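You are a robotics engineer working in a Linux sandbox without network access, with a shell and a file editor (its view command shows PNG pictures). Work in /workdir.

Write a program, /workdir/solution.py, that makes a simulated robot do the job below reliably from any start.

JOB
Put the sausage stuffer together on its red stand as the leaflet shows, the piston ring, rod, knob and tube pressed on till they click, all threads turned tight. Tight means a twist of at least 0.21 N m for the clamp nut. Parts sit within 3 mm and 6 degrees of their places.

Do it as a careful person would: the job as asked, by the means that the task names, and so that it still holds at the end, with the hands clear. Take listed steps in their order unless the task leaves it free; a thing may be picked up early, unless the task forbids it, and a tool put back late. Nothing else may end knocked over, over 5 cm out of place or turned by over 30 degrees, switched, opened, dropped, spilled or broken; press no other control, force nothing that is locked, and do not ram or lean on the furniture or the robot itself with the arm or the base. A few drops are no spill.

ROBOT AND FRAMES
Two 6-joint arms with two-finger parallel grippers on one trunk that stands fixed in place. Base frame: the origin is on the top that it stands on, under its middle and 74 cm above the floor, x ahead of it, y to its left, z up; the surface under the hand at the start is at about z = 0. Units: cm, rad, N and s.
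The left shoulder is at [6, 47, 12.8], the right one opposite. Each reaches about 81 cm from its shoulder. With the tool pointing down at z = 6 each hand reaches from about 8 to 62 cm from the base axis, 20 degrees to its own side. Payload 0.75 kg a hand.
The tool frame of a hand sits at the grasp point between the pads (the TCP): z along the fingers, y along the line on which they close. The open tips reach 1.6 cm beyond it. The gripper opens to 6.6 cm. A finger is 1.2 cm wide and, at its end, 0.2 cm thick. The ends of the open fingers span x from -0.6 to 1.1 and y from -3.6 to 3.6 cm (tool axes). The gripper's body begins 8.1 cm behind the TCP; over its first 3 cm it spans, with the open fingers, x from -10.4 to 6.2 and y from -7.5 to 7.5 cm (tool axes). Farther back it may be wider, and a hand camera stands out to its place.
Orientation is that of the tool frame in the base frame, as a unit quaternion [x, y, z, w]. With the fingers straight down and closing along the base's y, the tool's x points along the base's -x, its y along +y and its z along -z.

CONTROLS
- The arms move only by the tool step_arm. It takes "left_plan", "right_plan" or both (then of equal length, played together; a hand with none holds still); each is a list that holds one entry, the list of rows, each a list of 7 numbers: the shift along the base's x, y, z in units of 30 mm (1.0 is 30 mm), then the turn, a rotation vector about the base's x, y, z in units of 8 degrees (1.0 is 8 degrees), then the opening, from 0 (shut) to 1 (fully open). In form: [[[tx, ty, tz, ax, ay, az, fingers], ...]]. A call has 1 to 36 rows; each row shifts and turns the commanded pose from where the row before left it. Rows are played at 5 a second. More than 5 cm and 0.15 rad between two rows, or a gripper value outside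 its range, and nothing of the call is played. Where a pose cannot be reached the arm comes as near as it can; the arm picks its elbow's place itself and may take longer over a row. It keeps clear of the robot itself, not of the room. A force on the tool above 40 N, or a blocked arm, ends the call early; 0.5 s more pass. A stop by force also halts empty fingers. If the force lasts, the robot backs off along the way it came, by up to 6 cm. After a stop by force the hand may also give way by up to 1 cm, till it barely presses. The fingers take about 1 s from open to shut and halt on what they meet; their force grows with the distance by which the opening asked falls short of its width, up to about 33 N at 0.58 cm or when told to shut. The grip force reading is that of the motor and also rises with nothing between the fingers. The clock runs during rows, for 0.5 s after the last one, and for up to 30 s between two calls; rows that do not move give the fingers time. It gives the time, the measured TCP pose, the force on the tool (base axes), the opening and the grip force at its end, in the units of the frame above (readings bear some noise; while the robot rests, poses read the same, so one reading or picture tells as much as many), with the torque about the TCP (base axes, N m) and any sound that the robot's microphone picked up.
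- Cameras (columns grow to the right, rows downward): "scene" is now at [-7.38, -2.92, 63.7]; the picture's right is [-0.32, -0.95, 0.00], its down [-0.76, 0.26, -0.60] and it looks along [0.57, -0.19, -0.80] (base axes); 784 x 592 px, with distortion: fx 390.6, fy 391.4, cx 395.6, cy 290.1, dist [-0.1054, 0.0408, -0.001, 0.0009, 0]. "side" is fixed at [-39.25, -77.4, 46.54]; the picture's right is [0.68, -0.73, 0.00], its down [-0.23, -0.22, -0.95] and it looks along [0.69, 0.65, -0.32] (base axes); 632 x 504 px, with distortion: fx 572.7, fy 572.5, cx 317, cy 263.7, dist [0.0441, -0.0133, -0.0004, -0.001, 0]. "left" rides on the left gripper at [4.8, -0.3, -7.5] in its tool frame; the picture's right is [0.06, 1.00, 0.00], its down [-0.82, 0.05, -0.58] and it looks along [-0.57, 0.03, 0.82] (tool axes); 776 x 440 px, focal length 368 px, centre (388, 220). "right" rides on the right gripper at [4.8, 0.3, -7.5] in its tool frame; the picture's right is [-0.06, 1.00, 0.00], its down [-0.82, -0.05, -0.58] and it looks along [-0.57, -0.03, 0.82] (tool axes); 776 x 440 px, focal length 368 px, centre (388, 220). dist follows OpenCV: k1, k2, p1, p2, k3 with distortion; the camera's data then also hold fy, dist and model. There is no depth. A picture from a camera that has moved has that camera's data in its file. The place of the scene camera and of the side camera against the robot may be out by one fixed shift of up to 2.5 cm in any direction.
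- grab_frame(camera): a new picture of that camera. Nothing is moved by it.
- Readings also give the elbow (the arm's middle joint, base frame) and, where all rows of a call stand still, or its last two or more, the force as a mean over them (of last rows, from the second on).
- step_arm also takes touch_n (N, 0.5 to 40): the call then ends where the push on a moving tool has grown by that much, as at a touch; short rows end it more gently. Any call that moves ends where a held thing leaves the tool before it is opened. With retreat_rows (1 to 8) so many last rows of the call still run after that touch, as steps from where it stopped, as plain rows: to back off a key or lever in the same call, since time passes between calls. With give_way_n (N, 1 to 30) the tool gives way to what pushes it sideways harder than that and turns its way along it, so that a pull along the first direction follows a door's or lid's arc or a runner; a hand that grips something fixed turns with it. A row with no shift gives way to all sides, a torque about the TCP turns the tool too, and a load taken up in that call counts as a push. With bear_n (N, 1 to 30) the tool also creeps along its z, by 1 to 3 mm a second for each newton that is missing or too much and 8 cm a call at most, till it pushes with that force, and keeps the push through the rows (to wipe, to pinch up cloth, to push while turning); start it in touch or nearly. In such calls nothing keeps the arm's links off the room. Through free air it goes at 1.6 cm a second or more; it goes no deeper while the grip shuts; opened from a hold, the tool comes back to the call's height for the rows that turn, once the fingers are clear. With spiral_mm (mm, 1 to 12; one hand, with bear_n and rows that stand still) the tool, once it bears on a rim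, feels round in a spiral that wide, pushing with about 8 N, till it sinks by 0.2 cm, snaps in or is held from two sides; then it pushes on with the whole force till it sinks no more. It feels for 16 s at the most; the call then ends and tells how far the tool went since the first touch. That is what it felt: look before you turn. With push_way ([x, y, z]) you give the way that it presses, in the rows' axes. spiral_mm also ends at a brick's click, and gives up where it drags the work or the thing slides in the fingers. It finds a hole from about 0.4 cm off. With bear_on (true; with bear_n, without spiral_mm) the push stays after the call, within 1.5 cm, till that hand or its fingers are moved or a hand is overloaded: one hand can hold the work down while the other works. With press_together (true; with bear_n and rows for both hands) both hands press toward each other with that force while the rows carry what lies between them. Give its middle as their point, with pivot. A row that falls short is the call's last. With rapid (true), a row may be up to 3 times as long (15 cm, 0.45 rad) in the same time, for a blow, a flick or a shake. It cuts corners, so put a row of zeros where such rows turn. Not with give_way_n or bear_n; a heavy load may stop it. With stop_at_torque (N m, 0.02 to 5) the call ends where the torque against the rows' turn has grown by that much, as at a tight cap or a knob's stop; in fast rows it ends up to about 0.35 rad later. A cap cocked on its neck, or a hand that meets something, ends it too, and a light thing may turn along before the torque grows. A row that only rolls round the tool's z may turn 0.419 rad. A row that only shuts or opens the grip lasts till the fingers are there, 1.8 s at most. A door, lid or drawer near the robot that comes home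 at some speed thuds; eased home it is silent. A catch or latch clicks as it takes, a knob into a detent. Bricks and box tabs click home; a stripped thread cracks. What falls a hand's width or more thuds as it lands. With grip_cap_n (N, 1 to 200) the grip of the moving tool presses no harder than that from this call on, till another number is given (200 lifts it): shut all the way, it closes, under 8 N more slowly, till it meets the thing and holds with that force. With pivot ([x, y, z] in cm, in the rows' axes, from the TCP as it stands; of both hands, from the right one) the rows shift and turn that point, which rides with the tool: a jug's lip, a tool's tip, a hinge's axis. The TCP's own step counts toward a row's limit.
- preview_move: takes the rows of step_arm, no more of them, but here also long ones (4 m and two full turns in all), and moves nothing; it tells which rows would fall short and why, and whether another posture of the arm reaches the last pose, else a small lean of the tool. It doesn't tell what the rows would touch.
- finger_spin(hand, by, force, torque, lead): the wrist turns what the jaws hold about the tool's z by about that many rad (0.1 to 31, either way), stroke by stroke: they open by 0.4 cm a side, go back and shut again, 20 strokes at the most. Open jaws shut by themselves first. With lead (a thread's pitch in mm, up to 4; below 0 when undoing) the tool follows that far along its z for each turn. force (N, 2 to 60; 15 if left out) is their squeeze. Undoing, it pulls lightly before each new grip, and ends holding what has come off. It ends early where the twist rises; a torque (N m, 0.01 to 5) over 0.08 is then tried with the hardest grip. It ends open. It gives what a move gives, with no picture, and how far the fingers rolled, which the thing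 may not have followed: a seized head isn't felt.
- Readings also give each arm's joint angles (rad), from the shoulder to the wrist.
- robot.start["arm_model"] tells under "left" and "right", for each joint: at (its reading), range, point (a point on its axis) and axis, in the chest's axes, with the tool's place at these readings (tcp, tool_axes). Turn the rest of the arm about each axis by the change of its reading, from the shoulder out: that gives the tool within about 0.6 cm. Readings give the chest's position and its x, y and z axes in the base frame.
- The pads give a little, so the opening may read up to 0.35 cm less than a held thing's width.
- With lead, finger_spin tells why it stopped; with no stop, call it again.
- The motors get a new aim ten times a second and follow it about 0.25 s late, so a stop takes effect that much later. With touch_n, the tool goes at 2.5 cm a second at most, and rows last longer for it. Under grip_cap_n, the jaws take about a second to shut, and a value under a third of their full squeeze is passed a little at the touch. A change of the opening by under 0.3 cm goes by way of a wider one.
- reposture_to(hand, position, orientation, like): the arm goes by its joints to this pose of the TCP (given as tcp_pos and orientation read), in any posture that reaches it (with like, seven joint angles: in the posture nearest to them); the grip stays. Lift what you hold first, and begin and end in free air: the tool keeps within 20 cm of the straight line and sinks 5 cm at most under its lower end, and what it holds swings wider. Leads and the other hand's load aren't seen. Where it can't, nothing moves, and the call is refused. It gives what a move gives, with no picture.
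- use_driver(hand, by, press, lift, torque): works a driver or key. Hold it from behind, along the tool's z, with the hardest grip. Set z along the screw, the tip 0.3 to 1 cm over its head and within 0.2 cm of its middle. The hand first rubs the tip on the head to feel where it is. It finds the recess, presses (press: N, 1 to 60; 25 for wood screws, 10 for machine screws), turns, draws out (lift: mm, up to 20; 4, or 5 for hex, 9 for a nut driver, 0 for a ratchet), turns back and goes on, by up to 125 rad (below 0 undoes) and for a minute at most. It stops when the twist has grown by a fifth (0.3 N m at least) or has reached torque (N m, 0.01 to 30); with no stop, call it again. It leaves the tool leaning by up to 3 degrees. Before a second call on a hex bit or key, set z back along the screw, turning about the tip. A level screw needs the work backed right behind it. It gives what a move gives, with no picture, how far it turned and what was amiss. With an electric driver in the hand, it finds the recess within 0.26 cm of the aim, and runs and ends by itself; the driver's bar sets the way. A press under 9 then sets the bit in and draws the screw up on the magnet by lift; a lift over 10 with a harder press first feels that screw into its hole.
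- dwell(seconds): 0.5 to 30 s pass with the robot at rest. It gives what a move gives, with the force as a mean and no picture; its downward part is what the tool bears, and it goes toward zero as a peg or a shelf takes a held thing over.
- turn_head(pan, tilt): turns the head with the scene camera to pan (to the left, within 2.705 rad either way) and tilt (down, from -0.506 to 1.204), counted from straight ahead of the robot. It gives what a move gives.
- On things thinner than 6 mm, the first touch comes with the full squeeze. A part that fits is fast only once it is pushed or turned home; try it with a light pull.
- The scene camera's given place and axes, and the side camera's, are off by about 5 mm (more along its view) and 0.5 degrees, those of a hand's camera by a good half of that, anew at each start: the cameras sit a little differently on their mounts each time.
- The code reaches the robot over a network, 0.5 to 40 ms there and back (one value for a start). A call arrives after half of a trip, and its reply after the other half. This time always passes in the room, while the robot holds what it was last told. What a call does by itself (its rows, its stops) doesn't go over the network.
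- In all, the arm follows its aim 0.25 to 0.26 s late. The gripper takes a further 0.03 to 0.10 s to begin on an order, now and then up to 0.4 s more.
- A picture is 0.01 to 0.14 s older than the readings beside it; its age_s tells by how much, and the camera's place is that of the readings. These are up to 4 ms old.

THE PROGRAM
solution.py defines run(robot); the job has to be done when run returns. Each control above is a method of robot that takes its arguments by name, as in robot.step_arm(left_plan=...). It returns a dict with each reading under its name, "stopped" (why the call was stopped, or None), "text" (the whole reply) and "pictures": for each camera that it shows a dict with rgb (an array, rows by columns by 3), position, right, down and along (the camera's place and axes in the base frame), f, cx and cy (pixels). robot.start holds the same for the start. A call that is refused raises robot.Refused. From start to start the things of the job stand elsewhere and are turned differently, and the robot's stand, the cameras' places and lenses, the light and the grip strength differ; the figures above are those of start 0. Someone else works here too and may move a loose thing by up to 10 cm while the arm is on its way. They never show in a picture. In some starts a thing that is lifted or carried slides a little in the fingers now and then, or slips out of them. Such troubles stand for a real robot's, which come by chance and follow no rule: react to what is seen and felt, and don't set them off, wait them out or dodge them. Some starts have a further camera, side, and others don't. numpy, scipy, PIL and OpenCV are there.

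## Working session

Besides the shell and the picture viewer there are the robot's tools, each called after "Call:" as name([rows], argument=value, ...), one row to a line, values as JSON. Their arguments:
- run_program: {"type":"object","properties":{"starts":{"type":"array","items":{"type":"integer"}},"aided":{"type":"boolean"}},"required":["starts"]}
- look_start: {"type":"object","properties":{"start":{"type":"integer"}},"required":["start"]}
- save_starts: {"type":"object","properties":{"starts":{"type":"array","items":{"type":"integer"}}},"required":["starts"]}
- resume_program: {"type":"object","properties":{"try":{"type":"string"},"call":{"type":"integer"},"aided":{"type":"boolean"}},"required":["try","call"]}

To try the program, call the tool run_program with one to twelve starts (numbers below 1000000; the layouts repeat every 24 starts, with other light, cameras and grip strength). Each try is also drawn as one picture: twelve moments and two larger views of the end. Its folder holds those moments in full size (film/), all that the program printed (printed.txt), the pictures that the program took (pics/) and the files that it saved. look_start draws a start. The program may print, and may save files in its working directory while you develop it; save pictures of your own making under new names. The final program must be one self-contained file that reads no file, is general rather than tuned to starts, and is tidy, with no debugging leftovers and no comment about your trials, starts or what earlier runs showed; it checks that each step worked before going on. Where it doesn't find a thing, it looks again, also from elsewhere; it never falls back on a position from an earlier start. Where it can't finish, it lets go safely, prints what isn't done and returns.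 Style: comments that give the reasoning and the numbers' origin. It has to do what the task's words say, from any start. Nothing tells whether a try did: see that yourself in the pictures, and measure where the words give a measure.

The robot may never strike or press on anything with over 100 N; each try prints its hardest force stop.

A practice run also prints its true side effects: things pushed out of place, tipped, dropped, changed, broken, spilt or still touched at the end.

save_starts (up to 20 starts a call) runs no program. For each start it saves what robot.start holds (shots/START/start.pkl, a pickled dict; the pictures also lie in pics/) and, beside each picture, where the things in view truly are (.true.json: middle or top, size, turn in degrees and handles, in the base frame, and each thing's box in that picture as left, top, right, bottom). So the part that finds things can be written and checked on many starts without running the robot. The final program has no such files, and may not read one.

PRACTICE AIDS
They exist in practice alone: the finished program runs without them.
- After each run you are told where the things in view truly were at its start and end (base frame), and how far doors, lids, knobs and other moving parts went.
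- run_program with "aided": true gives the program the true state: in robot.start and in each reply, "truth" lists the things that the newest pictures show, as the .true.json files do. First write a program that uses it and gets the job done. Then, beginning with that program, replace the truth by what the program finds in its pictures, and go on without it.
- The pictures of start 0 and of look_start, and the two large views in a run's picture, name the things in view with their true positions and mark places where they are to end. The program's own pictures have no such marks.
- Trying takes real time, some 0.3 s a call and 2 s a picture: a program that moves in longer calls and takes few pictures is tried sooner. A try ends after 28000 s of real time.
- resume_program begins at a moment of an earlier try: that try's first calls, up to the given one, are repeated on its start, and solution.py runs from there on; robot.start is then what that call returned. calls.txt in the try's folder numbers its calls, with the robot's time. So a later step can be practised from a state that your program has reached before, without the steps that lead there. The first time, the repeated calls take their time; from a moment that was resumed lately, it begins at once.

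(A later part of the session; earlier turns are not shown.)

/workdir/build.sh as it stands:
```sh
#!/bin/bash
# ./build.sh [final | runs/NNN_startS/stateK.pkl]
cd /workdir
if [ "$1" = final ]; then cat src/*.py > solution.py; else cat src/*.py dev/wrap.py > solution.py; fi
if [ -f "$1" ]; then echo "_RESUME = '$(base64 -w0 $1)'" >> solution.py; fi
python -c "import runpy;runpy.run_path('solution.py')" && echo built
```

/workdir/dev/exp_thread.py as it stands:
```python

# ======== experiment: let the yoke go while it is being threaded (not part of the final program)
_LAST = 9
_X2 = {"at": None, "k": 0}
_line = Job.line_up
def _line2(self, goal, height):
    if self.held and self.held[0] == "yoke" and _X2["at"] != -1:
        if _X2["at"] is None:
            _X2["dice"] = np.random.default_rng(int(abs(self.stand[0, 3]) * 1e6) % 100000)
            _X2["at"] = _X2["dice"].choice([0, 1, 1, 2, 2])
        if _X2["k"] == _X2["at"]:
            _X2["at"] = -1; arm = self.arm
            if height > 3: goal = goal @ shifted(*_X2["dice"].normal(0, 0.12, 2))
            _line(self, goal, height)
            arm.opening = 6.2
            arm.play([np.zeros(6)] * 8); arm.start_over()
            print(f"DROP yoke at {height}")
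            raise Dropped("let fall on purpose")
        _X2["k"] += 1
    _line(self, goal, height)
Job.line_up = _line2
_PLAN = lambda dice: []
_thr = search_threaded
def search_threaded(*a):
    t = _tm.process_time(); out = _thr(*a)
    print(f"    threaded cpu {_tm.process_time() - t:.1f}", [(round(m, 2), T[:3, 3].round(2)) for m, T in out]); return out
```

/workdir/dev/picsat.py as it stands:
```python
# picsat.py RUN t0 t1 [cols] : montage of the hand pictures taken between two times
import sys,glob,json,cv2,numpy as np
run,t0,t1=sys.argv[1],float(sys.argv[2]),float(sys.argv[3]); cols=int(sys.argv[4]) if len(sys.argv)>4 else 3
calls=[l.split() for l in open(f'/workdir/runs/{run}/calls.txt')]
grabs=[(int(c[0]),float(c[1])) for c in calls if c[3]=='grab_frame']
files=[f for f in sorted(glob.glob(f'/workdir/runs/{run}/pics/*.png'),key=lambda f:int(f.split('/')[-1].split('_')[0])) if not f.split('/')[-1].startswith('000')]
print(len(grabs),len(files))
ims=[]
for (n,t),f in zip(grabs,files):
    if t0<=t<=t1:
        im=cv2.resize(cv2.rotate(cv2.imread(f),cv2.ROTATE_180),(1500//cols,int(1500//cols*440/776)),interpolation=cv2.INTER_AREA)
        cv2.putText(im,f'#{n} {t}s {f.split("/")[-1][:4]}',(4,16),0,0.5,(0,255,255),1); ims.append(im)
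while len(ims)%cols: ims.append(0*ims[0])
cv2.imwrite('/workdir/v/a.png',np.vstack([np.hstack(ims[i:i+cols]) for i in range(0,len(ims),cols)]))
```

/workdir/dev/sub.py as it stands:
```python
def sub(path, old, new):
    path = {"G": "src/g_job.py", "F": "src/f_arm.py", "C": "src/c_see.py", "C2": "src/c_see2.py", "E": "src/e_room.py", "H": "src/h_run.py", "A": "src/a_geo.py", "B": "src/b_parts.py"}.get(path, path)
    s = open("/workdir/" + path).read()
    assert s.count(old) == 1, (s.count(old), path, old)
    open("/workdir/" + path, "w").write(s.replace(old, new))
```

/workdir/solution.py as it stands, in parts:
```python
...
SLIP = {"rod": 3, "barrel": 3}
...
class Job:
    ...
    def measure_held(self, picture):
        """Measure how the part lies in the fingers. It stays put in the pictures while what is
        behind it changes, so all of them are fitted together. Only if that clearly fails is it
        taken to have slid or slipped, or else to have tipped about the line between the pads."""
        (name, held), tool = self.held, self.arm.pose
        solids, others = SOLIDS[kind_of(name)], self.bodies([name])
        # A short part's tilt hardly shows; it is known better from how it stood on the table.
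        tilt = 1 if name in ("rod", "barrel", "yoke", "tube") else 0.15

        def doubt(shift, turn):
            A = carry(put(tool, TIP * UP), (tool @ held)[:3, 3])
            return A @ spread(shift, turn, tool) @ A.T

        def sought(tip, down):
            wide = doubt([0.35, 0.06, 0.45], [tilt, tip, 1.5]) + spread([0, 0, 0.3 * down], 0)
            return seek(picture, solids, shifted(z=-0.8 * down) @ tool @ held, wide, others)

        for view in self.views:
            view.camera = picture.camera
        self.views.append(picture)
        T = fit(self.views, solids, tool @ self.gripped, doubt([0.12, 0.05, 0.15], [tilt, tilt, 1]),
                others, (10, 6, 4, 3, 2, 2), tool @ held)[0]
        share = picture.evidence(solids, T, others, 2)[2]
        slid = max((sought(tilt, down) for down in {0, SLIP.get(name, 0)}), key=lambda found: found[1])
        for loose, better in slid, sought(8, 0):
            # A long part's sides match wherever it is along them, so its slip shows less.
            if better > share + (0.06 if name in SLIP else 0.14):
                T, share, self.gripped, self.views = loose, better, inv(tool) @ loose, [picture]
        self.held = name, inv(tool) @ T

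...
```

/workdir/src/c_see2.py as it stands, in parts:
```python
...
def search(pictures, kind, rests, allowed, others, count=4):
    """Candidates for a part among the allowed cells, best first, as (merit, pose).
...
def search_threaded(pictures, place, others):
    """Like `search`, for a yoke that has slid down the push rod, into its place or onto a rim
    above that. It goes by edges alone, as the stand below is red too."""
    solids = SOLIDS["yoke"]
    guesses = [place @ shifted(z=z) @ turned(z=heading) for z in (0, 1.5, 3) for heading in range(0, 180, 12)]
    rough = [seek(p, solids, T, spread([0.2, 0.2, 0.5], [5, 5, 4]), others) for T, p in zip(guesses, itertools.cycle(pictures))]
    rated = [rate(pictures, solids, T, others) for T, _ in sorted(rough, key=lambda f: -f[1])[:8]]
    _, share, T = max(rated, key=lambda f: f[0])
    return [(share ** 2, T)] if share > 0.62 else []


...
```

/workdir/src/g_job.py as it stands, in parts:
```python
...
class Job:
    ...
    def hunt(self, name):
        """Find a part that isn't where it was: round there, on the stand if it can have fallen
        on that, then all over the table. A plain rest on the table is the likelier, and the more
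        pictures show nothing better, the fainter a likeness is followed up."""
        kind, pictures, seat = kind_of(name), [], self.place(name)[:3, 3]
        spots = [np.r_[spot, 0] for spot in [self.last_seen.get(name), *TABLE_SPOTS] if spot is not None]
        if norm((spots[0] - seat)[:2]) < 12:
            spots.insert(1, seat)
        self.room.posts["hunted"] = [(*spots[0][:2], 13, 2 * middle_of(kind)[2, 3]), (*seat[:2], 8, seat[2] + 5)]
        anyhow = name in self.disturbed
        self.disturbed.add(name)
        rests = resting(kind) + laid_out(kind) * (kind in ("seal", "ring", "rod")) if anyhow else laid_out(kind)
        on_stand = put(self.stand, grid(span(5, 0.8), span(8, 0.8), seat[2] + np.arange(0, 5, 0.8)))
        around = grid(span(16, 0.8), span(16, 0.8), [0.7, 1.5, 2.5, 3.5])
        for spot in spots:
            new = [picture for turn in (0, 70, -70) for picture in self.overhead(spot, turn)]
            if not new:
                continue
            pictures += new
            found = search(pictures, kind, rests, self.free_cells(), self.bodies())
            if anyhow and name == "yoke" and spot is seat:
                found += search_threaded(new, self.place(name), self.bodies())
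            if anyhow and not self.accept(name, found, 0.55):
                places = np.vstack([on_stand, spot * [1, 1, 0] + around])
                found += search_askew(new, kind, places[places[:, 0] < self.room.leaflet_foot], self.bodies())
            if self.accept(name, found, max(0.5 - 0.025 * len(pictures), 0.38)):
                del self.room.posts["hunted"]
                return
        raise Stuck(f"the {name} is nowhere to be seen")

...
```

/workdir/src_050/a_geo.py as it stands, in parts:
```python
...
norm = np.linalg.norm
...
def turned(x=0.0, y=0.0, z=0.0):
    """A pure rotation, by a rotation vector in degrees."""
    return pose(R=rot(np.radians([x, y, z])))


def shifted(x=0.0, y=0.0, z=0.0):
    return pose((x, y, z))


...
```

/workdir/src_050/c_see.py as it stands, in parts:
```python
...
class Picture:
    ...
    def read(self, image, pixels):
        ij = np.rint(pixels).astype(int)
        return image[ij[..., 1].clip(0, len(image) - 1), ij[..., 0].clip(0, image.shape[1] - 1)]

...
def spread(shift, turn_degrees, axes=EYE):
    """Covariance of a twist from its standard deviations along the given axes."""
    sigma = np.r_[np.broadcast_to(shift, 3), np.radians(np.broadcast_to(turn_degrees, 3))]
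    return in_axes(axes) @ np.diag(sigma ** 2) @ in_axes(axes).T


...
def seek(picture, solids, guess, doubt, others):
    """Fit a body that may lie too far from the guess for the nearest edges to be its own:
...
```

```bash
cd /workdir && python - <<'E'
exec(open('/workdir/dev/sub.py').read())
sub("G", '''        if norm((spots[0] - seat)[:2]) < 12:
            spots.insert(1, seat)
''', '''        spots.insert(1 if norm((spots[0] - seat)[:2]) < 12 else len(spots), seat)
''')
sub("G", '''            if anyhow and name == "yoke" and spot is seat:
''', '''            if anyhow and name == "yoke" and norm((spot - seat)[:2]) < 12:
''')
sub("G", '''        """Find a part that isn't where it was: round there, on the stand if it can have fallen
        on that, then all over the table. A plain rest on the table is the likelier, and the more
        pictures show nothing better, the fainter a likeness is followed up."""''',
'''        """Find a part that isn't where it was: round there, on the stand (next, if that is near)
        and all over the table. A plain rest on the table is the likelier, and the more pictures
        show nothing better, the fainter a likeness is followed up."""''')
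sub("C2", '''    guesses = [place @ shifted(z=z) @ turned(z=heading) for z in (0, 1.5, 3) for heading in range(0, 180, 12)]
    rough = [seek(p, solids, T, spread([0.2, 0.2, 0.5], [5, 5, 4]), others) for T, p in zip(guesses, itertools.cycle(pictures))]
''', '''    guesses = [place @ shifted(z=z) @ turned(z=heading) for heading in range(0, 180, 12) for z in (0, 0, 1.5, 3)]
    doubt = spread([0.2, 0.2, 0.5], [5, 5, 4])
    rough = [seek(p, solids, T, doubt, others) for T, p in zip(guesses, itertools.cycle(pictures))]
''')
E
awk '{printf "%s:%s%s ", $1,$2,($4=="grab_frame"?"G":"")}' runs/050_start275/calls.txt | cut -c600-2300; python dev/picsat.py 050_start275 120 330 5
```

```text
22.3 74:123.7 75:124.8 76:125.8 77:126.7 78:128.2 79:128.3G 80:133.4 81:133.4G 82:134.5 83:135.5 84:136.9 85:138.0 86:138.1G 87:143.2 88:146.4 89:146.4G 90:149.9 91:149.9G 92:155.2 93:155.2G 94:160.5 95:160.5G 96:161.6 97:162.9 98:163.9 99:164.6 100:165.5 101:166.3 102:167.6 103:169.0 104:170.3 105:171.6 106:172.6 107:173.5 108:174.4 109:177.1 110:177.1G 111:180.6 112:180.6G 113:185.9 114:185.9G 115:190.7 116:190.7G 117:191.8 118:192.7 119:194.2 120:195.3 121:195.3G 122:203.7 123:204.5 124:205.8 125:208.0 126:208.0G 127:209.5 128:210.7 129:211.7 130:212.6 131:214.2 132:214.2G 133:219.0 134:219.0G 135:220.1 136:222.9 137:224.4 138:225.8 139:227.1 140:228.9 141:230.9 142:231.0G 143:234.4 144:234.4G 145:239.7 146:239.7G 147:244.7 148:244.8G 149:245.8 150:248.6 151:249.5 152:251.3 153:251.3G 154:255.7 155:256.4 156:257.8 157:257.8G 158:259.6 159:261.0 160:262.3 161:263.7 162:265.0 163:266.4 164:267.7 165:268.6 166:269.4 167:270.3 168:271.2 169:272.8 170:272.8G 171:273.0G 172:277.3 173:277.3G 174:278.4 175:280.4 176:281.8 177:283.0 178:283.0G 179:290.5 180:290.5G 181:292.4 182:294.1 183:294.2G 184:295.9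 185:297.2 186:298.6 187:299.9 188:301.2 189:302.6 190:303.9 191:305.3 192:306.6 193:307.9 194:309.1 195:310.2 196:311.4 197:312.3 198:313.2 199:316.0 200:316.0G 201:320.8 202:320.8G 203:322.1 204:323.2 205:324.7 206:325.8 207:325.8G 208:332.2 209:332.3G 210:333.5 211:334.8 212:336.2 213:337.3 214:337.3G 215:338.6 216:339.9 217:341.0 218:341.1G 219:342.3 220:343.7 221:345.0 222:346.4 223:347.7 224:349.0 225:350.0 226:350.9 227:351.9 228:353.8 229:353.8G 230:363.9 231:363.9G 232:365.0 233:366.3 234:367.6 235:368.8 236:370.2 237:371.4 238:371.4G 239:373.1 240:380.0 241:380.0G 242:3
119 119
```

View /workdir/v/a.png

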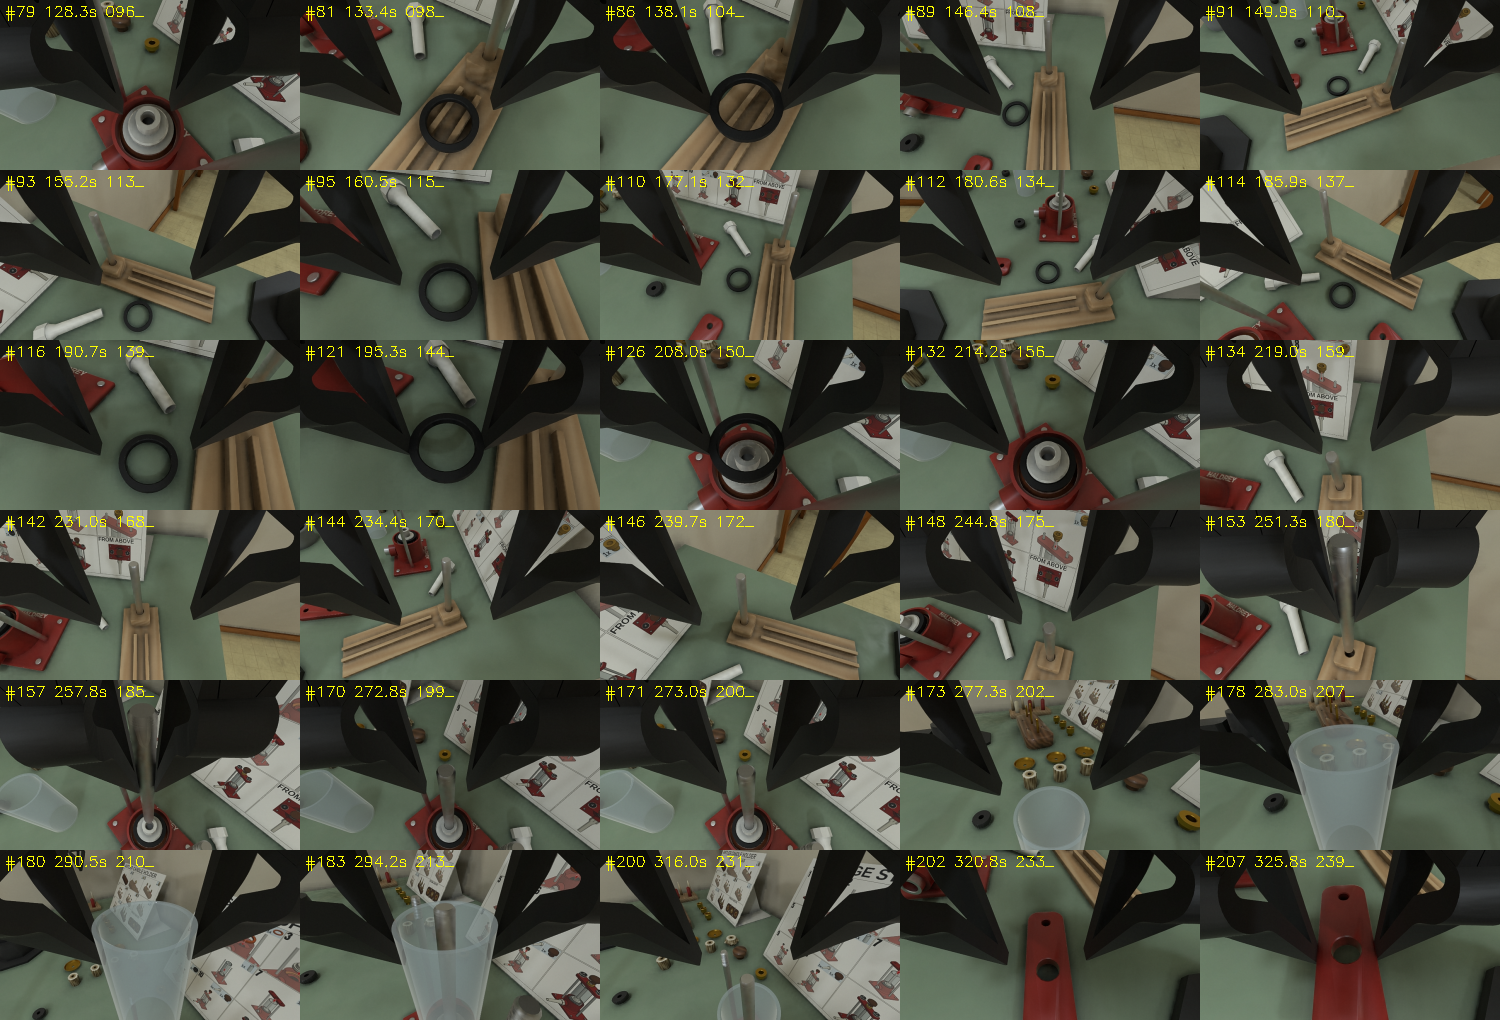

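```bash
cd /workdir && cat > dev/slipstat.py <<'E'
import re,glob,sys
import numpy as np
rows=[]
for f in sorted(glob.glob('runs/0[345]*_start*/trace.txt')):
    if f<'runs/033': continue
    L=open(f).read().split('\n')
    for i,l in enumerate(L):
        m=re.match(r'\s+fit firm (rod|barrel) share ([\d.]+)',l)
        if m and all('fit loose' in x for x in L[i+1:i+4]):
            sh=[float(re.search(r'share ([\d.]+)',x)[1]) for x in L[i+1:i+4]]
            z=[float(re.search(r'at\[(.*?)\]',x)[1].split()[2]) for x in L[i:i+4]]
            slid=L[i+4].strip() if 'SLID' in L[i+4] else ''
            nxt=next((x for x in L[i:] if x.startswith(('mount','= step'))),'')
            rows.append((f.split('/')[1],m[1],float(m[2]),sh,np.round(np.array(z[1:])-z[0],1).tolist(),nxt[:34],bool(slid)))
print(len(rows), sum(r[1]=='rod' for r in rows))
for r in rows:
    if r[6] and r[1]=='rod': print(*r[:6])
print('barrel', [(r[0][:3]+r[0][9:],r[2],r[3][:2],r[4][1]) for r in rows if r[6] and r[1]=='barrel'])
d=np.array([(r[3][1]-r[2],r[3][1]-r[3][0]) for r in rows if r[1]=='rod' and not r[6]])
print('unslid rod: slipped-firm pct',np.percentile(d[:,0],[50,90,97,99]),' slipped-loose',np.percentile(d[:,1],[50,90,97,99]))
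E
python dev/slipstat.py | cut -c1-900
```

```text
361 163
036_start130 rod 0.84 [0.9, 0.7, 0.89] [0.0, -3.8, 0.0] = step 6 ('mount', 'rod') done at 
036_start154 rod 0.93 [0.96, 0.84, 0.96] [0.1, -2.8, 0.1] = step 6 ('mount', 'rod') done at 
036_start174 rod 0.81 [0.88, 0.8, 0.88] [-0.1, -2.2, -0.1] = step 6 ('mount', 'rod') done at 
042_start216 rod 0.65 [0.71, 0.6, 0.76] [0.0, -2.1, -0.0] mount barrel: the barrel doesn't g
042_start216 rod 0.75 [0.8, 0.62, 0.79] [0.0, -2.1, 0.0] = step 7 ('mount', 'barrel') done 
043_start262 rod 0.6 [0.84, 0.64, 0.83] [-0.1, -4.0, -0.1] = step 6 ('mount', 'rod') done at 
044_start262 rod 0.69 [0.86, 0.7, 0.74] [-0.1, -2.7, -1.1] = step 6 ('mount', 'rod') done at 
044_start262 rod 0.64 [0.89, 0.69, 0.89] [-0.2, -4.1, -0.1] = step 6 ('mount', 'rod') done at 
047_start237 rod 0.67 [0.72, 0.74, 0.71] [-0.5, -3.2, -0.7] mount rod: the rod doesn't click
047_start237 rod 0.71 [0.71, 0.74, 0.7] [-0.5, -3.1, -0.8] mount rod: the rod doesn't click
047_start237 rod 0.69 [0.66, 0.61, 0.61] [0.7, -3.7, 0.7] mount rod: the rod doesn't click
049_start267 rod 0.61 [0.82, 0.67, 0.81] [-0.6, -2.0, -0.6] = step 6 ('mount', 'rod') done at 
051_start3 rod 0.72 [0.84, 0.77, 0.83] [0.2, -2.7, 0.2] = step 6 ('mount', 'rod') done at 
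051_start6 rod 0.82 [0.87, 0.71, 0.88] [0.0, -3.7, 0.0] = step 6 ('mount', 'rod') done at 
barrel [('036175', 0.43, [0.54, 0.52], -0.1), ('036175', 0.6, [0.62, 0.48], 0.0), ('042216', 0.51, [0.57, 0.59], -0.0), ('042216', 0.55, [0.57, 0.57], 0.1), ('042224', 0.46, [0.61, 0.61], -0.1), ('047244', 0.43, [0.58, 0.58], -0.1), ('047246', 0.59, [0.56, 0.41], 0.2), ('047247', 0.43, [0.62, 0.61], -0.0), ('049264', 0.6, [0.55, 0.54], -0.0), ('049267', 0.59, [0.64, 0.64], -1.1), ('049267', 0.65, [0.66, 0.66], -0.5), ('0512', 0.63, [0.69, 0.68], -0.3)]
unslid rod: slipped-firm pct [-0.13 -0.07 -0.03 -0.02]  slipped-loose [-0.14  -0.068 -0.03  -0.02 ]
```

```bash
cd /workdir && awk '$2>140 && $2<260 {printf "%s:%s%s ", $1,$2,($4=="grab_frame"?"G":"")}' runs/050_start285/calls.txt; python dev/picsat.py 050_start285 150 260 4
```

```text
86:141.2 87:141.2G 88:145.8 89:145.8G 90:147.1 91:149.8 92:150.8 93:152.5 94:152.5G 95:157.9 96:158.8 97:160.2 98:161.3 99:161.3G 100:163.1 101:164.4 102:165.7 103:167.0 104:167.9 105:168.7 106:169.4 107:170.2 108:170.9 109:171.6 110:172.3 111:173.0 112:173.9 113:176.9 114:176.9G 115:179.9 116:180.7 117:181.8 118:181.8G 119:183.6 120:184.9 121:186.2 122:187.1 123:187.8 124:188.5 125:189.3 126:190.2 127:190.9 128:191.6 129:192.3 130:193.2 131:196.2 132:204.3 133:204.3G 134:207.0 135:208.0 136:210.1 137:216.7 138:216.7G 139:217.9 140:220.7 141:221.6 142:223.3 143:223.3G 144:227.6 145:228.3 146:229.4 147:229.4G 148:231.2 149:232.5 150:233.4 151:234.3 152:235.8 153:237.3 154:237.3G 155:237.5G 156:239.6 157:239.6G 158:240.7 159:242.0 160:244.7 161:245.6 162:246.4 163:246.4G 164:247.5 165:248.8 166:250.1 167:251.4 168:252.4 169:253.3 170:254.2 171:255.7 172:255.7G 173:255.9G 174:259.9 175:259.9G 86 86
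```

View /workdir/v/a.png

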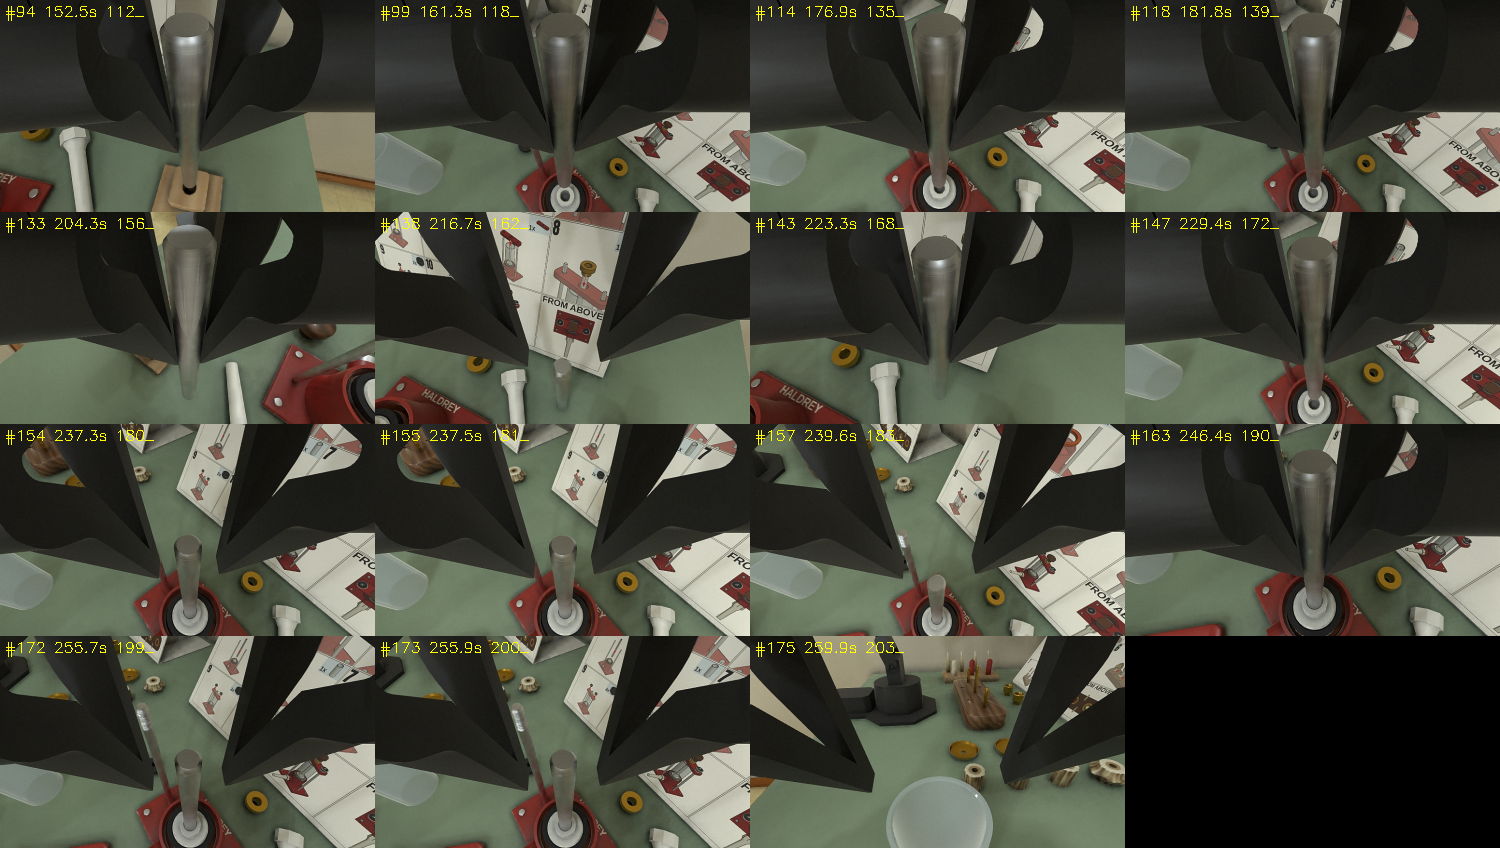

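```bash
cd /workdir && grep -H -E "SLID (rod|barrel)" runs/*/trace.txt | sed -e 's/  */ /g' -e 's/\[ /[/g' | python -c "
import sys,re
for l in sys.stdin:
    v=[float(x) for x in re.search(r'mm\[(.*?)\]',l)[1].split()]
    if abs(v[2])>13: print(l.strip()[5:120])
"; cat dev/refit.py | head -30
```

```text
027_start141/trace.txt: SLID rod mm[-18.33 -1.23 14.89] deg[0.59 -0.51 0.1 ]
029_start147/trace.txt: SLID rod mm[4.85 0.17 13.26] deg[0.03 1.32 0.04]
047_start237/trace.txt: SLID rod mm[0.45 -0.22 30.71] deg[0.3 0.01 0.09]
047_start237/trace.txt: SLID rod mm[-2.37 1.26 31. ] deg[-0.64 -1.57 0.04]
exec(open('/workdir/dev/fits.py').read().split("if __name__")[0])
import glob,re
NM={'seal':'base seal','barrel':'stuffer barrel','piston':'piston','yoke':'yoke bar','bush':'guide bush','ring':'piston ring','rod':'push rod','nut':'clamp nut','knob':'palm knob','tube':'stuffing tube'}
def cases(runs,name,who,nth=0):
    out=[]
    for d in sorted(sum([glob.glob(f'/workdir/runs/{p}_start*') for p in runs],[])):
        try: L,F=load(d.split('/')[-1])
        except Exception: continue
        S={f['n']:f['T'] for f in F if f['who']=='sight_stand'}
        fs=[f for f in F if f['name']==name and f['who']==who and f['n'] in S]
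        if len(fs)>max(nth,-nth-1):
            f=fs[nth]; St=S[f['n']]; c=min([np.array([x,y,0]) for x in (35.9,30.9) for y in (-20.78,-15.78)],key=lambda c:norm(c-St[:3,3]))
            ts=[np.array(t['centre'])-c for t in L[f['n']]['r'].get('truth',[]) if t['name']==NM[name]]
            if ts: out.append((picture_of(L,f),f,St,ts))
    return out
def judge(C,name,solids,tag=''):
    E=[]
    for p,f,St,ts in C:
        T,share,_=fit([p],solids,f['guess'],f['doubt'],others_of(f),(4,3,2,2),f['T'])
        A=(inv(St)@T@middle_of(name))[:3,3]; e=min(ts,key=lambda t:norm(t-A))-A; h=unit(f['camera'][:2,2])
        E.append((10*e[2],10*e[:2]@h,10*e[:2]@[-h[1],h[0]],share))
    E=np.array(E);E=E[norm(E[:,:3],axis=1)<4];print(tag,len(E),'z,along,left,share',E.mean(0).round(2),'sd',E.std(0).round(2),flush=True)
```

```bash
cd /workdir && python - <<'E'
exec(open('/workdir/dev/sub.py').read())
sub("G", '''        slid = max((sought(tilt, down) for down in {0, SLIP.get(name, 0)}), key=lambda found: found[1])
        for loose, better in slid, sought(8, 0):
            # A long part's sides match wherever it is along them, so its slip shows less.
            if better > share + (0.06 if name in SLIP else 0.14):
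''', '''        # A long part's sides match wherever it is along them, so its slip shows less: the right
        # height fits better by about 0.14 of the outline, a wrong one by up to 0.03.
        slid = sought(tilt, 0)
        if name in SLIP and (slipped := sought(tilt, SLIP[name]))[1] > slid[1] + 0.05:
            slid = slipped
        for loose, better in slid, sought(8, 0):
            if better > share + (0.06 if name in SLIP else 0.14):
''')
E
./build.sh && cat dev/exp_drop.py dev/exp_thread.py >> solution.py && python -c "import runpy;runpy.run_path('solution.py')" && echo ok
```

```text
built
ok
```

Call:
run_program(starts=[3,13,14,15,17,19], aided=true)

```text
start 3: the program ran to its end; ended at 1420 s after 587 calls; force stops 0; side effects: none; picture: runs/052_start3/film.png
truly, at the start (base frame, cm): base seal middle [21.7, -44.4, 2.0], turned 69.0 degrees; stuffer barrel middle [16.4, -0.4, 6.3], turned 85.0 degrees; piston middle [25.4, 5.0, 1.7], turned 17.0 degrees; yoke bar middle [22.5, -13.0, 0.6], turned 24.0 degrees; guide bush middle [46.5, -21.6, 1.0], turned 8.0 degrees; piston ring middle [30.4, -47.7, 2.1], turned 69.0 degrees; push rod middle [37.4, -50.3, 8.3], turned 69.0 degrees; clamp nut middle [35.1, -5.3, 0.8], turned 51.0 degrees; clamp nut middle [37.8, 1.7, 0.8], turned 122.0 degrees; palm knob middle [19.5, -25.8, 1.7], turned 14.0 degrees; stuffing tube middle [39.6, -33.4, 1.2], turned -98.0 degrees; walnut base middle [32.4, 41.7, 5.7], turned -90.0 degrees; parts rest middle [29.0, -47.1, 1.9], turned -21.0 degrees; leaflet middle [62.3, 41.7, 13.3], turned -90.0 degrees; candle cup middle [45.4, 34.2, 1.6], turned 90.0 degrees; candle middle [36.9, 67.0, 4.4], turned 90.0 degrees
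truly, at the end (base frame, cm): base seal middle [35.9, -20.7, 4.9], turned -175.0 degrees; stuffer barrel middle [35.9, -20.8, 11.4], turned 73.0 degrees; piston middle [35.9, -20.9, 6.8], turned -5.0 degrees; yoke bar middle [35.6, -20.9, 21.0], turned 91.0 degrees; guide bush middle [46.5, -21.6, 1.0], turned 8.0 degrees; piston ring middle [35.9, -20.9, 6.4], turned 107.0 degrees; push rod middle [35.9, -20.9, 14.4], turned 120.0 degrees; clamp nut middle [35.1, -5.3, 0.8], turned 51.0 degrees; clamp nut middle [37.8, 1.7, 0.8], turned 122.0 degrees; palm knob middle [19.4, -25.9, 1.7], turned 12.0 degrees; stuffing tube middle [39.6, -33.4, 1.2], turned -98.0 degrees; walnut base middle [32.4, 41.7, 5.7], turned -90.0 degrees; leaflet middle [62.3, 41.7, 13.3], turned -90.0 degrees; parts rest middle [29.0, -47.1, 1.9], turned -21.0 degrees; candle cup middle [45.4, 34.2, 1.6], turned 90.0 degrees; candle middle [36.9, 67.0, 4.4], turned 90.0 degrees
mount yoke: the yoke can't be reached
HUNT yoke 3 views truth ([-0.1, 0.3, 21.0], 22) found [-0.3 -0.  21. ] 22
mount yoke: the yoke can't be reached
HUNT yoke 3 views truth ([-0.1, 0.3, 21.0], 22) found [-0.3 -0.  21. ] 22
mount yoke: the yoke can't be reached
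HUNT yoke 3 views truth ([-0.1, 0.3, 21.0], 22) found [-0.3 -0.1 21. ] 22
mount yoke: the yoke can't be reached
Not done: mount yoke, mount bush, mount nut 1, run_down nut 1, mount nut 2, run_down nut 2, tighten nut 2, tighten nut 1, tighten nut 2, mount knob, mount tube

start 13: the program ran to its end; ended at 334 s after 189 calls; force stops 0; side effects: none; picture: runs/052_start13/film.png
truly, at the start (base frame, cm): base seal middle [30.0, -41.3, 2.0], turned 75.0 degrees; stuffer barrel middle [35.5, -1.2, 6.3], turned 171.0 degrees; piston middle [21.4, 3.9, 1.7], turned -23.0 degrees; yoke bar middle [26.9, -29.6, 0.6], turned 178.0 degrees; guide bush middle [47.0, -10.7, 1.0], turned 115.0 degrees; piston ring middle [39.0, -43.7, 2.1], turned 75.0 degrees; push rod middle [46.3, -45.6, 8.3], turned 75.0 degrees; clamp nut middle [15.9, -19.7, 0.8], turned -180.0 degrees; clamp nut middle [24.3, -7.8, 0.8], turned 22.0 degrees; palm knob middle [26.2, -21.8, 1.7], turned 12.0 degrees; stuffing tube middle [41.0, -27.8, 1.2], turned -41.0 degrees; walnut base middle [32.4, 46.7, 5.7], turned -90.0 degrees; candle cup middle [45.4, 39.2, 1.6], turned 90.0 degrees; candle middle [29.9, 72.0, 4.4], turned 90.0 degrees; parts rest middle [37.6, -43.3, 1.9], turned -15.0 degrees; candle middle [36.9, 72.0, 4.4], turned 90.0 degrees
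truly, at the end (base frame, cm): base seal middle [35.9, -15.8, 4.9], turned 105.0 degrees; stuffer barrel middle [35.9, -15.8, 11.4], turned -127.0 degrees; piston middle [35.9, -15.8, 6.8], turned -66.0 degrees; yoke bar middle [36.0, -15.8, 18.2], turned -90.0 degrees; guide bush middle [35.9, -15.8, 18.7], turned 44.0 degrees; piston ring middle [35.9, -15.8, 6.4], turned 100.0 degrees; push rod middle [35.9, -15.8, 14.4], turned 128.0 degrees; clamp nut middle [15.9, -19.7, 0.8], turned -180.0 degrees; clamp nut middle [24.3, -7.8, 0.8], turned 22.0 degrees; palm knob middle [26.2, -21.8, 1.7], turned 12.0 degrees; stuffing tube middle [41.0, -27.8, 1.2], turned -41.0 degrees; walnut base middle [32.4, 46.7, 5.7], turned -90.0 degrees; leaflet middle [62.3, -15.8, 13.3], turned -90.0 degrees; candle cup middle [45.4, 39.2, 1.6], turned 90.0 degrees; parts rest middle [37.5, -43.3, 1.9], turned -15.0 degrees; candle middle [29.9, 72.0, 4.4], turned 90.0 degrees
mount piston: there is nothing between the fingers
HUNT piston 3 views truth ([-14.3, 20.0, 1.7], 0) found [-14.6  19.8   1.7] 0
DROP yoke at 4.7
mount yoke: let fall on purpose
HUNT yoke 3 views truth ([0.2, 0.3, 18.2], 0) found [ 0.  -0.  18.2] 4
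Traceback (most recent call last):
SystemError: stopped on purpose

start 14: the program ran to its end; ended at 427 s after 269 calls; force stops 0; side effects: none; picture: runs/052_start14/film.png
truly, at the start (base frame, cm): base seal middle [23.8, -47.8, 2.0], turned 95.0 degrees; stuffer barrel middle [40.1, 0.9, 6.3], turned 73.0 degrees; piston middle [24.6, 1.3, 1.7], turned 35.0 degrees; yoke bar middle [40.9, -12.6, 0.6], turned 64.0 degrees; guide bush middle [7.4, -11.6, 1.0], turned 111.0 degrees; piston ring middle [33.1, -47.0, 2.1], turned 95.0 degrees; push rod middle [40.5, -46.3, 8.3], turned 95.0 degrees; clamp nut middle [28.0, -7.2, 0.8], turned 89.0 degrees; clamp nut middle [22.1, -22.3, 0.8], turned 71.0 degrees; palm knob middle [10.4, -18.0, 1.7], turned -157.0 degrees; stuffing tube middle [39.0, -28.1, 1.2], turned -51.0 degrees; leaflet middle [57.3, 41.7, 13.3], turned -90.0 degrees; walnut base middle [27.4, 41.7, 5.7], turned -90.0 degrees; candle cup middle [40.4, 34.2, 1.6], turned 90.0 degrees; parts rest middle [31.6, -47.1, 1.9], turned 5.0 degrees; candle middle [38.9, 67.0, 4.4], turned 90.0 degrees
truly, at the end (base frame, cm): base seal middle [31.0, -20.7, 4.9], turned 153.0 degrees; stuffer barrel middle [31.0, -20.9, 11.4], turned -45.0 degrees; piston middle [30.9, -20.9, 6.8], turned 18.0 degrees; yoke bar middle [30.9, -20.8, 18.2], turned 90.0 degrees; guide bush middle [31.0, -20.9, 18.7], turned 73.0 degrees; piston ring middle [30.9, -20.9, 6.4], turned -179.0 degrees; push rod middle [30.9, -20.9, 14.4], turned 146.0 degrees; clamp nut middle [28.0, -7.2, 0.8], turned 89.0 degrees; clamp nut middle [22.1, -22.3, 0.8], turned 71.0 degrees; palm knob middle [10.4, -18.0, 1.7], turned -157.0 degrees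; stuffing tube middle [39.0, -28.1, 1.2], turned -51.0 degrees; leaflet middle [57.3, 41.7, 13.3], turned -90.0 degrees; leaflet middle [57.3, -20.8, 13.3], turned -90.0 degrees; walnut base middle [27.4, 41.7, 5.7], turned -90.0 degrees; candle cup middle [40.4, 34.2, 1.6], turned 90.0 degrees; candle middle [38.9, 67.0, 4.4], turned 90.0 degrees
mount barrel: the barrel doesn't go home
DROP yoke at 1.6
mount yoke: let fall on purpose
HUNT yoke 3 views truth ([0.2, -0.3, 18.2], 0) found [ 0.  -0.1 18.1] 2
Traceback (most recent call last):
SystemError: stopped on purpose

start 15: the program ran to its end; ended at 356 s after 219 calls; force stops 0; side effects: none; picture: runs/052_start15/film.png
truly, at the start (base frame, cm): base seal middle [22.0, -44.2, 2.0], turned 99.0 degrees; stuffer barrel middle [23.1, -1.8, 6.3], turned -16.0 degrees; piston middle [33.7, -2.1, 1.7], turned -12.0 degrees; yoke bar middle [23.6, -31.3, 0.6], turned 1.0 degrees; guide bush middle [19.9, -10.0, 1.0], turned -91.0 degrees; piston ring middle [31.2, -42.7, 2.1], turned 99.0 degrees; push rod middle [38.6, -41.6, 8.3], turned 99.0 degrees; clamp nut middle [40.5, -10.4, 0.8], turned -82.0 degrees; clamp nut middle [42.0, -22.7, 0.8], turned -171.0 degrees; palm knob middle [14.0, -23.2, 1.7], turned 97.0 degrees; stuffing tube middle [37.5, -33.4, 1.2], turned -89.0 degrees; leaflet middle [57.3, 46.7, 13.3], turned -90.0 degrees; candle cup middle [40.4, 39.2, 1.6], turned 90.0 degrees; parts rest middle [29.8, -43.0, 1.9], turned 9.0 degrees; walnut base middle [27.4, 46.7, 5.7], turned -90.0 degrees; candle middle [38.9, 72.0, 4.4], turned 90.0 degrees
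truly, at the end (base frame, cm): base seal middle [30.9, -15.7, 4.9], turned 135.0 degrees; stuffer barrel middle [30.8, -15.8, 11.4], turned -26.0 degrees; piston middle [30.9, -15.8, 6.8], turned -3.0 degrees; yoke bar middle [30.9, -15.7, 18.2], turned 90.0 degrees; guide bush middle [31.0, -15.8, 18.7], turned -126.0 degrees; piston ring middle [30.9, -15.8, 6.4], turned 107.0 degrees; push rod middle [30.9, -15.8, 14.4], turned 137.0 degrees; clamp nut middle [40.5, -10.4, 0.8], turned -82.0 degrees; clamp nut middle [42.0, -22.7, 0.8], turned -171.0 degrees; palm knob middle [14.0, -23.2, 1.7], turned 97.0 degrees; stuffing tube middle [37.5, -33.4, 1.2], turned -89.0 degrees; leaflet middle [57.3, 46.7, 13.3], turned -90.0 degrees; candle cup middle [40.4, 39.2, 1.6], turned 90.0 degrees; leaflet middle [57.3, -15.8, 13.3], turned -90.0 degrees; walnut base middle [27.4, 46.7, 5.7], turned -90.0 degrees; candle middle [38.9, 72.0, 4.4], turned 90.0 degrees
DROP yoke at 4.7
mount yoke: let fall on purpose
HUNT yoke 3 views truth ([-0.6, 0.1, 18.2], 0) found [ 0.1  0.1 18.2] 2
Traceback (most recent call last):
SystemError: stopped on purpose

start 17: the program ran to its end; ended at 529 s after 229 calls; force stops 0; side effects: none; picture: runs/052_start17/film.png
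truly, at the start (base frame, cm): base seal middle [23.4, -40.6, 2.0], turned 74.0 degrees; stuffer barrel middle [20.6, 3.2, 6.3], turned 48.0 degrees; piston middle [9.4, -14.9, 1.7], turned 39.0 degrees; yoke bar middle [10.3, -25.6, 0.6], turned -155.0 degrees; guide bush middle [41.5, 0.6, 1.0], turned 75.0 degrees; piston ring middle [32.3, -43.2, 2.1], turned 74.0 degrees; push rod middle [39.5, -45.3, 8.3], turned 74.0 degrees; clamp nut middle [29.9, -4.5, 0.8], turned 65.0 degrees; clamp nut middle [43.7, -11.9, 0.8], turned 100.0 degrees; palm knob middle [19.9, -14.5, 1.7], turned 64.0 degrees; stuffing tube middle [40.3, -25.6, 1.2], turned -35.0 degrees; leaflet middle [57.3, 46.7, 13.3], turned -90.0 degrees; candle cup middle [40.4, 39.2, 1.6], turned 90.0 degrees; parts rest middle [30.9, -42.8, 1.9], turned -16.0 degrees; walnut base middle [27.4, 46.7, 5.7], turned -90.0 degrees; candle middle [38.9, 72.0, 4.4], turned 90.0 degrees
truly, at the end (base frame, cm): base seal middle [30.9, -15.7, 4.9], turned 115.0 degrees; stuffer barrel middle [30.9, -15.8, 11.4], turned 37.0 degrees; piston middle [30.9, -15.9, 6.9], turned 3.0 degrees; yoke bar middle [30.5, -15.9, 21.0], turned -89.0 degrees; guide bush middle [41.5, 0.6, 1.0], turned 75.0 degrees; piston ring middle [30.9, -15.9, 6.4], turned 98.0 degrees; push rod middle [30.8, -15.9, 14.5], turned 125.0 degrees; clamp nut middle [29.9, -4.5, 0.8], turned 65.0 degrees; clamp nut middle [43.7, -11.9, 0.8], turned 100.0 degrees; palm knob middle [19.9, -14.5, 1.7], turned 64.0 degrees; stuffing tube middle [40.3, -25.6, 1.2], turned -35.0 degrees; leaflet middle [57.3, 46.7, 13.3], turned -90.0 degrees; candle cup middle [40.4, 39.2, 1.6], turned 90.0 degrees; parts rest middle [30.9, -42.8,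 1.9], turned -17.0 degrees; walnut base middle [27.4, 46.7, 5.7], turned -90.0 degrees; candle middle [38.9, 72.0, 4.4], turned 90.0 degrees
mount yoke: the yoke can't be reached
HUNT yoke 3 views truth ([-0.8, -0.7, 21.0], 37) found [-0.4 -0.1 21. ] 37
mount yoke: the yoke can't be reached
HUNT yoke 3 views truth ([-0.8, -0.7, 21.0], 37) found [-0.4 -0.1 21. ] 37
mount yoke: the yoke can't be reached
HUNT yoke 3 views truth ([-0.8, -0.7, 21.0], 37) found [-0.4 -0.1 21. ] 37
mount yoke: the yoke can't be reached
Not done: mount yoke, mount bush, mount nut 1, run_down nut 1, mount nut 2, run_down nut 2, tighten nut 2, tighten nut 1, tighten nut 2, mount knob, mount tube

start 19: the program ran to its end; ended at 347 s after 214 calls; force stops 0; side effects: none; picture: runs/052_start19/film.png
truly, at the start (base frame, cm): base seal middle [24.6, -41.7, 2.0], turned 99.0 degrees; stuffer barrel middle [27.0, 1.0, 6.3], turned -2.0 degrees; piston middle [11.8, -2.1, 1.7], turned 72.0 degrees; yoke bar middle [9.6, -25.2, 0.6], turned -10.0 degrees; guide bush middle [17.5, -12.0, 1.0], turned -3.0 degrees; piston ring middle [33.8, -40.3, 2.1], turned 99.0 degrees; push rod middle [41.2, -39.1, 8.3], turned 99.0 degrees; clamp nut middle [26.6, -6.2, 0.8], turned 157.0 degrees; clamp nut middle [15.0, 8.6, 0.8], turned 73.0 degrees; palm knob middle [36.3, -4.7, 1.7], turned -112.0 degrees; stuffing tube middle [35.1, -29.0, 1.2], turned -95.0 degrees; leaflet middle [57.3, 46.7, 13.3], turned -90.0 degrees; candle cup middle [40.4, 39.2, 1.6], turned 90.0 degrees; walnut base middle [27.4, 46.7, 5.7], turned -90.0 degrees; parts rest middle [32.3, -40.5, 1.9], turned 9.0 degrees; candle middle [38.9, 72.0, 4.4], turned 90.0 degrees
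truly, at the end (base frame, cm): base seal middle [30.9, -15.7, 4.9], turned 141.0 degrees; stuffer barrel middle [31.0, -15.8, 11.4], turned 2.0 degrees; piston middle [30.9, -15.8, 6.8], turned 54.0 degrees; yoke bar middle [30.8, -15.9, 18.2], turned -90.0 degrees; guide bush middle [30.8, -15.8, 18.7], turned -22.0 degrees; piston ring middle [30.9, -15.8, 6.4], turned 110.0 degrees; push rod middle [30.9, -15.8, 14.4], turned 137.0 degrees; clamp nut middle [26.6, -6.2, 0.8], turned 157.0 degrees; clamp nut middle [15.0, 8.6, 0.8], turned 73.0 degrees; palm knob middle [36.3, -4.7, 1.7], turned -112.0 degrees; stuffing tube middle [35.1, -29.0, 1.2], turned -95.0 degrees; leaflet middle [57.3, 46.7, 13.3], turned -90.0 degrees; candle cup middle [40.4, 39.2, 1.6], turned 90.0 degrees; leaflet middle [56.4, -14.4, 13.3], turned -90.0 degrees; walnut base middle [27.4, 46.7, 5.7], turned -90.0 degrees; parts rest middle [32.3, -40.5, 1.9], turned 9.0 degrees
DROP yoke at 1.6
mount yoke: let fall on purpose
HUNT yoke 3 views truth ([-0.2, -0.2, 18.2], 0) found [-0.  -0.  18.2] 3
Traceback (most recent call last):
SystemError: stopped on purpose
```

```bash
cd /workdir && cp final_048.py solution.py
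```

```text
(no output)
```

```bash
cd /workdir && cp -r src src_052 && grep -n "def move" -A16 src/f_arm.py; grep -n "def settle" -A18 src/f_arm.py; grep -n "def withdraw" -A14 src/f_arm.py; grep -n "def start_over" -A8 src/f_arm.py; grep -n "def part_posts" -A14 src/e_room.py; grep -n "^def " src/a_geo.py | tr '\n' ' '; for r in 051_start1 052_start3 052_start17; do grep -B1 -A0 "DROP yoke" runs/$r/trace.txt | cut -c1-60; done
```

```text
149:    def move(self, goal, pace=1.5, free=True, partly=False):
150-        """Go along the straight line to a pose, or with `partly` as far as it is in reach."""
151-        start, path = self.pose, [self.q]
152-        move = twist_to(goal, start)
153-        n = int(max(norm(move[:3]) / pace, norm(move[3:]) / 0.1)) + 1
154-        while len(path) <= n and (q := self.model.solve(nudge(start, move * len(path) / n), path[-1])) is not None:
155-            path.append(q)
156-        if len(path) <= n and not partly:
157-            raise Stuck("a pose is out of reach")
158-        self.follow(path[1:], 1.01 * pace, free)
159-
160-    def withdraw(self, shift):
161-        self.move(pose(shift) @ self.pose, 0.9, partly=True)
162-
163-    def settle(self, goal, way, tolerance, point=(0, 0, 0)):
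164-        """Come to `goal` ready to go on along `way`, with the tool's `point` within the tolerance
165-        of that line and 2 mm along it. Joints stick and then jump, so a correction takes a
163:    def settle(self, goal, way, tolerance, point=(0, 0, 0)):
164-        """Come to `goal` ready to go on along `way`, with the tool's `point` within the tolerance
165-        of that line and 2 mm along it. Joints stick and then jump, so a correction takes a
166-        run-up of 12 mrad, and each move still scatters by 0.6 mm: it is repeated till one is good."""
167-        self.move(goal)
168-        q, miss = self.model.solve(goal, self.q), self.miss.copy()
169-        if q is None:
170-            raise Stuck("a pose is out of reach")
171-        rate = np.linalg.solve(self.model.jacobian(q)[1], np.r_[way, 0, 0, 0])
172-        for _ in range(10):
173-            error = put(goal, point) - put(self.pose, point)
174-            if norm(np.cross(error, way)) < tolerance and abs(error @ way) < 0.2:
175-                break
176-            if norm((self.miss - miss)[:3]) > 0.7:  # the model is never that far out
177-                self.miss = miss
178-                raise Stuck("something is in the hand's way")
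179-            self.way = np.where(rate > 0, 1, -1)
180-            back = self.ahead(q - self.way * np.maximum(0.4 * np.abs(rate), 0.012), -self.way)
181-            self.send([back, back, self.ahead(q, self.way), self.ahead(q, self.way)])
160:    def withdraw(self, shift):
161-        self.move(pose(shift) @ self.pose, 0.9, partly=True)
162-
163-    def settle(self, goal, way, tolerance, point=(0, 0, 0)):
164-        """Come to `goal` ready to go on along `way`, with the tool's `point` within the tolerance
165-        of that line and 2 mm along it. Joints stick and then jump, so a correction takes a
166-        run-up of 12 mrad, and each move still scatters by 0.6 mm: it is repeated till one is good."""
167-        self.move(goal)
168-        q, miss = self.model.solve(goal, self.q), self.miss.copy()
169-        if q is None:
170-            raise Stuck("a pose is out of reach")
171-        rate = np.linalg.solve(self.model.jacobian(q)[1], np.r_[way, 0, 0, 0])
172-        for _ in range(10):
173-            error = put(goal, point) - put(self.pose, point)
174-            if norm(np.cross(error, way)) < tolerance and abs(error @ way) < 0.2:
40:    def start_over(self):
41-        """The robot has taken the measured pose as its command, with the sag made up for."""
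42-        sag = self.SAG_BY_LOAD * self.model.load(self.q)
43-        self.aim, self.miss_doubt = self.q.copy(), spread(0.2, 0.4)
44-        self.miss = -np.linalg.solve(self.to_joints(self.q), sag)
45-
46-    def read(self, reply):
47-        """Take the joint angles (good to 0.5 mrad) sharpened by the TCP's reading (0.1 mm, 1 mrad)."""
48-        self.reply, self.width = reply, reply[self.side + "_gripper_width"]
38:def part_posts(kind, T):
39-    """Upright cylinders (x, y, radius, top) that enclose a part."""
40-    points = put(T, part_points(kind))
41-    if kind == "yoke":
42-        spine, radius = put(T, grid(span(5.6, 1.4), [0], [0])), 2.15
43-    elif abs(T[2, 2]) < 0.9:
44-        spine = put(T, np.linspace(0, 2, 8)[:, None] * middle_of(kind)[:3, 3])
45-        radius = SOLIDS[kind][0].outline[:, 0].max()
46-    else:
47-        spine, radius = T[None, :3, 3], norm(points[:, :2] - T[:2, 3], axis=1).max()
48-    return [(x, y, radius, points[:, 2].max()) for x, y, _ in spine]
49-
50-
51-class Room:
52-    """What the arms must keep clear of: upright cylinders by name, and the leaning leaflet."""
25:def rot(vector): 29:def rotvec(R): 38:def pose(p=(0, 0, 0), R=EYE[:3, :3]): 44:def turned(x=0.0, y=0.0, z=0.0): 49:def shifted(x=0.0, y=0.0, z=0.0): 53:def put(T, points): 57:def nudge(T, twist): 61:def twist_to(goal, T): 65:def carry(origin, point): 72:def in_axes(T): 77:def unit(v): 81:def grid(*axes): 85:def span(reach, step):   #175 t281.6 step r8  p[31.12, -15.64, 24.1] F[-1.1, -1.8, 
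DROP yoke at 4.7
  #532 t1164.4 step r8  p[35.41, -20.09, 23.23] F[6.5, 6.3, 
DROP yoke at 3.56
  #174 t270.1 step r8  p[31.24, -15.87, 23.35] F[6.5, 10.5, 
DROP yoke at 3.56
```

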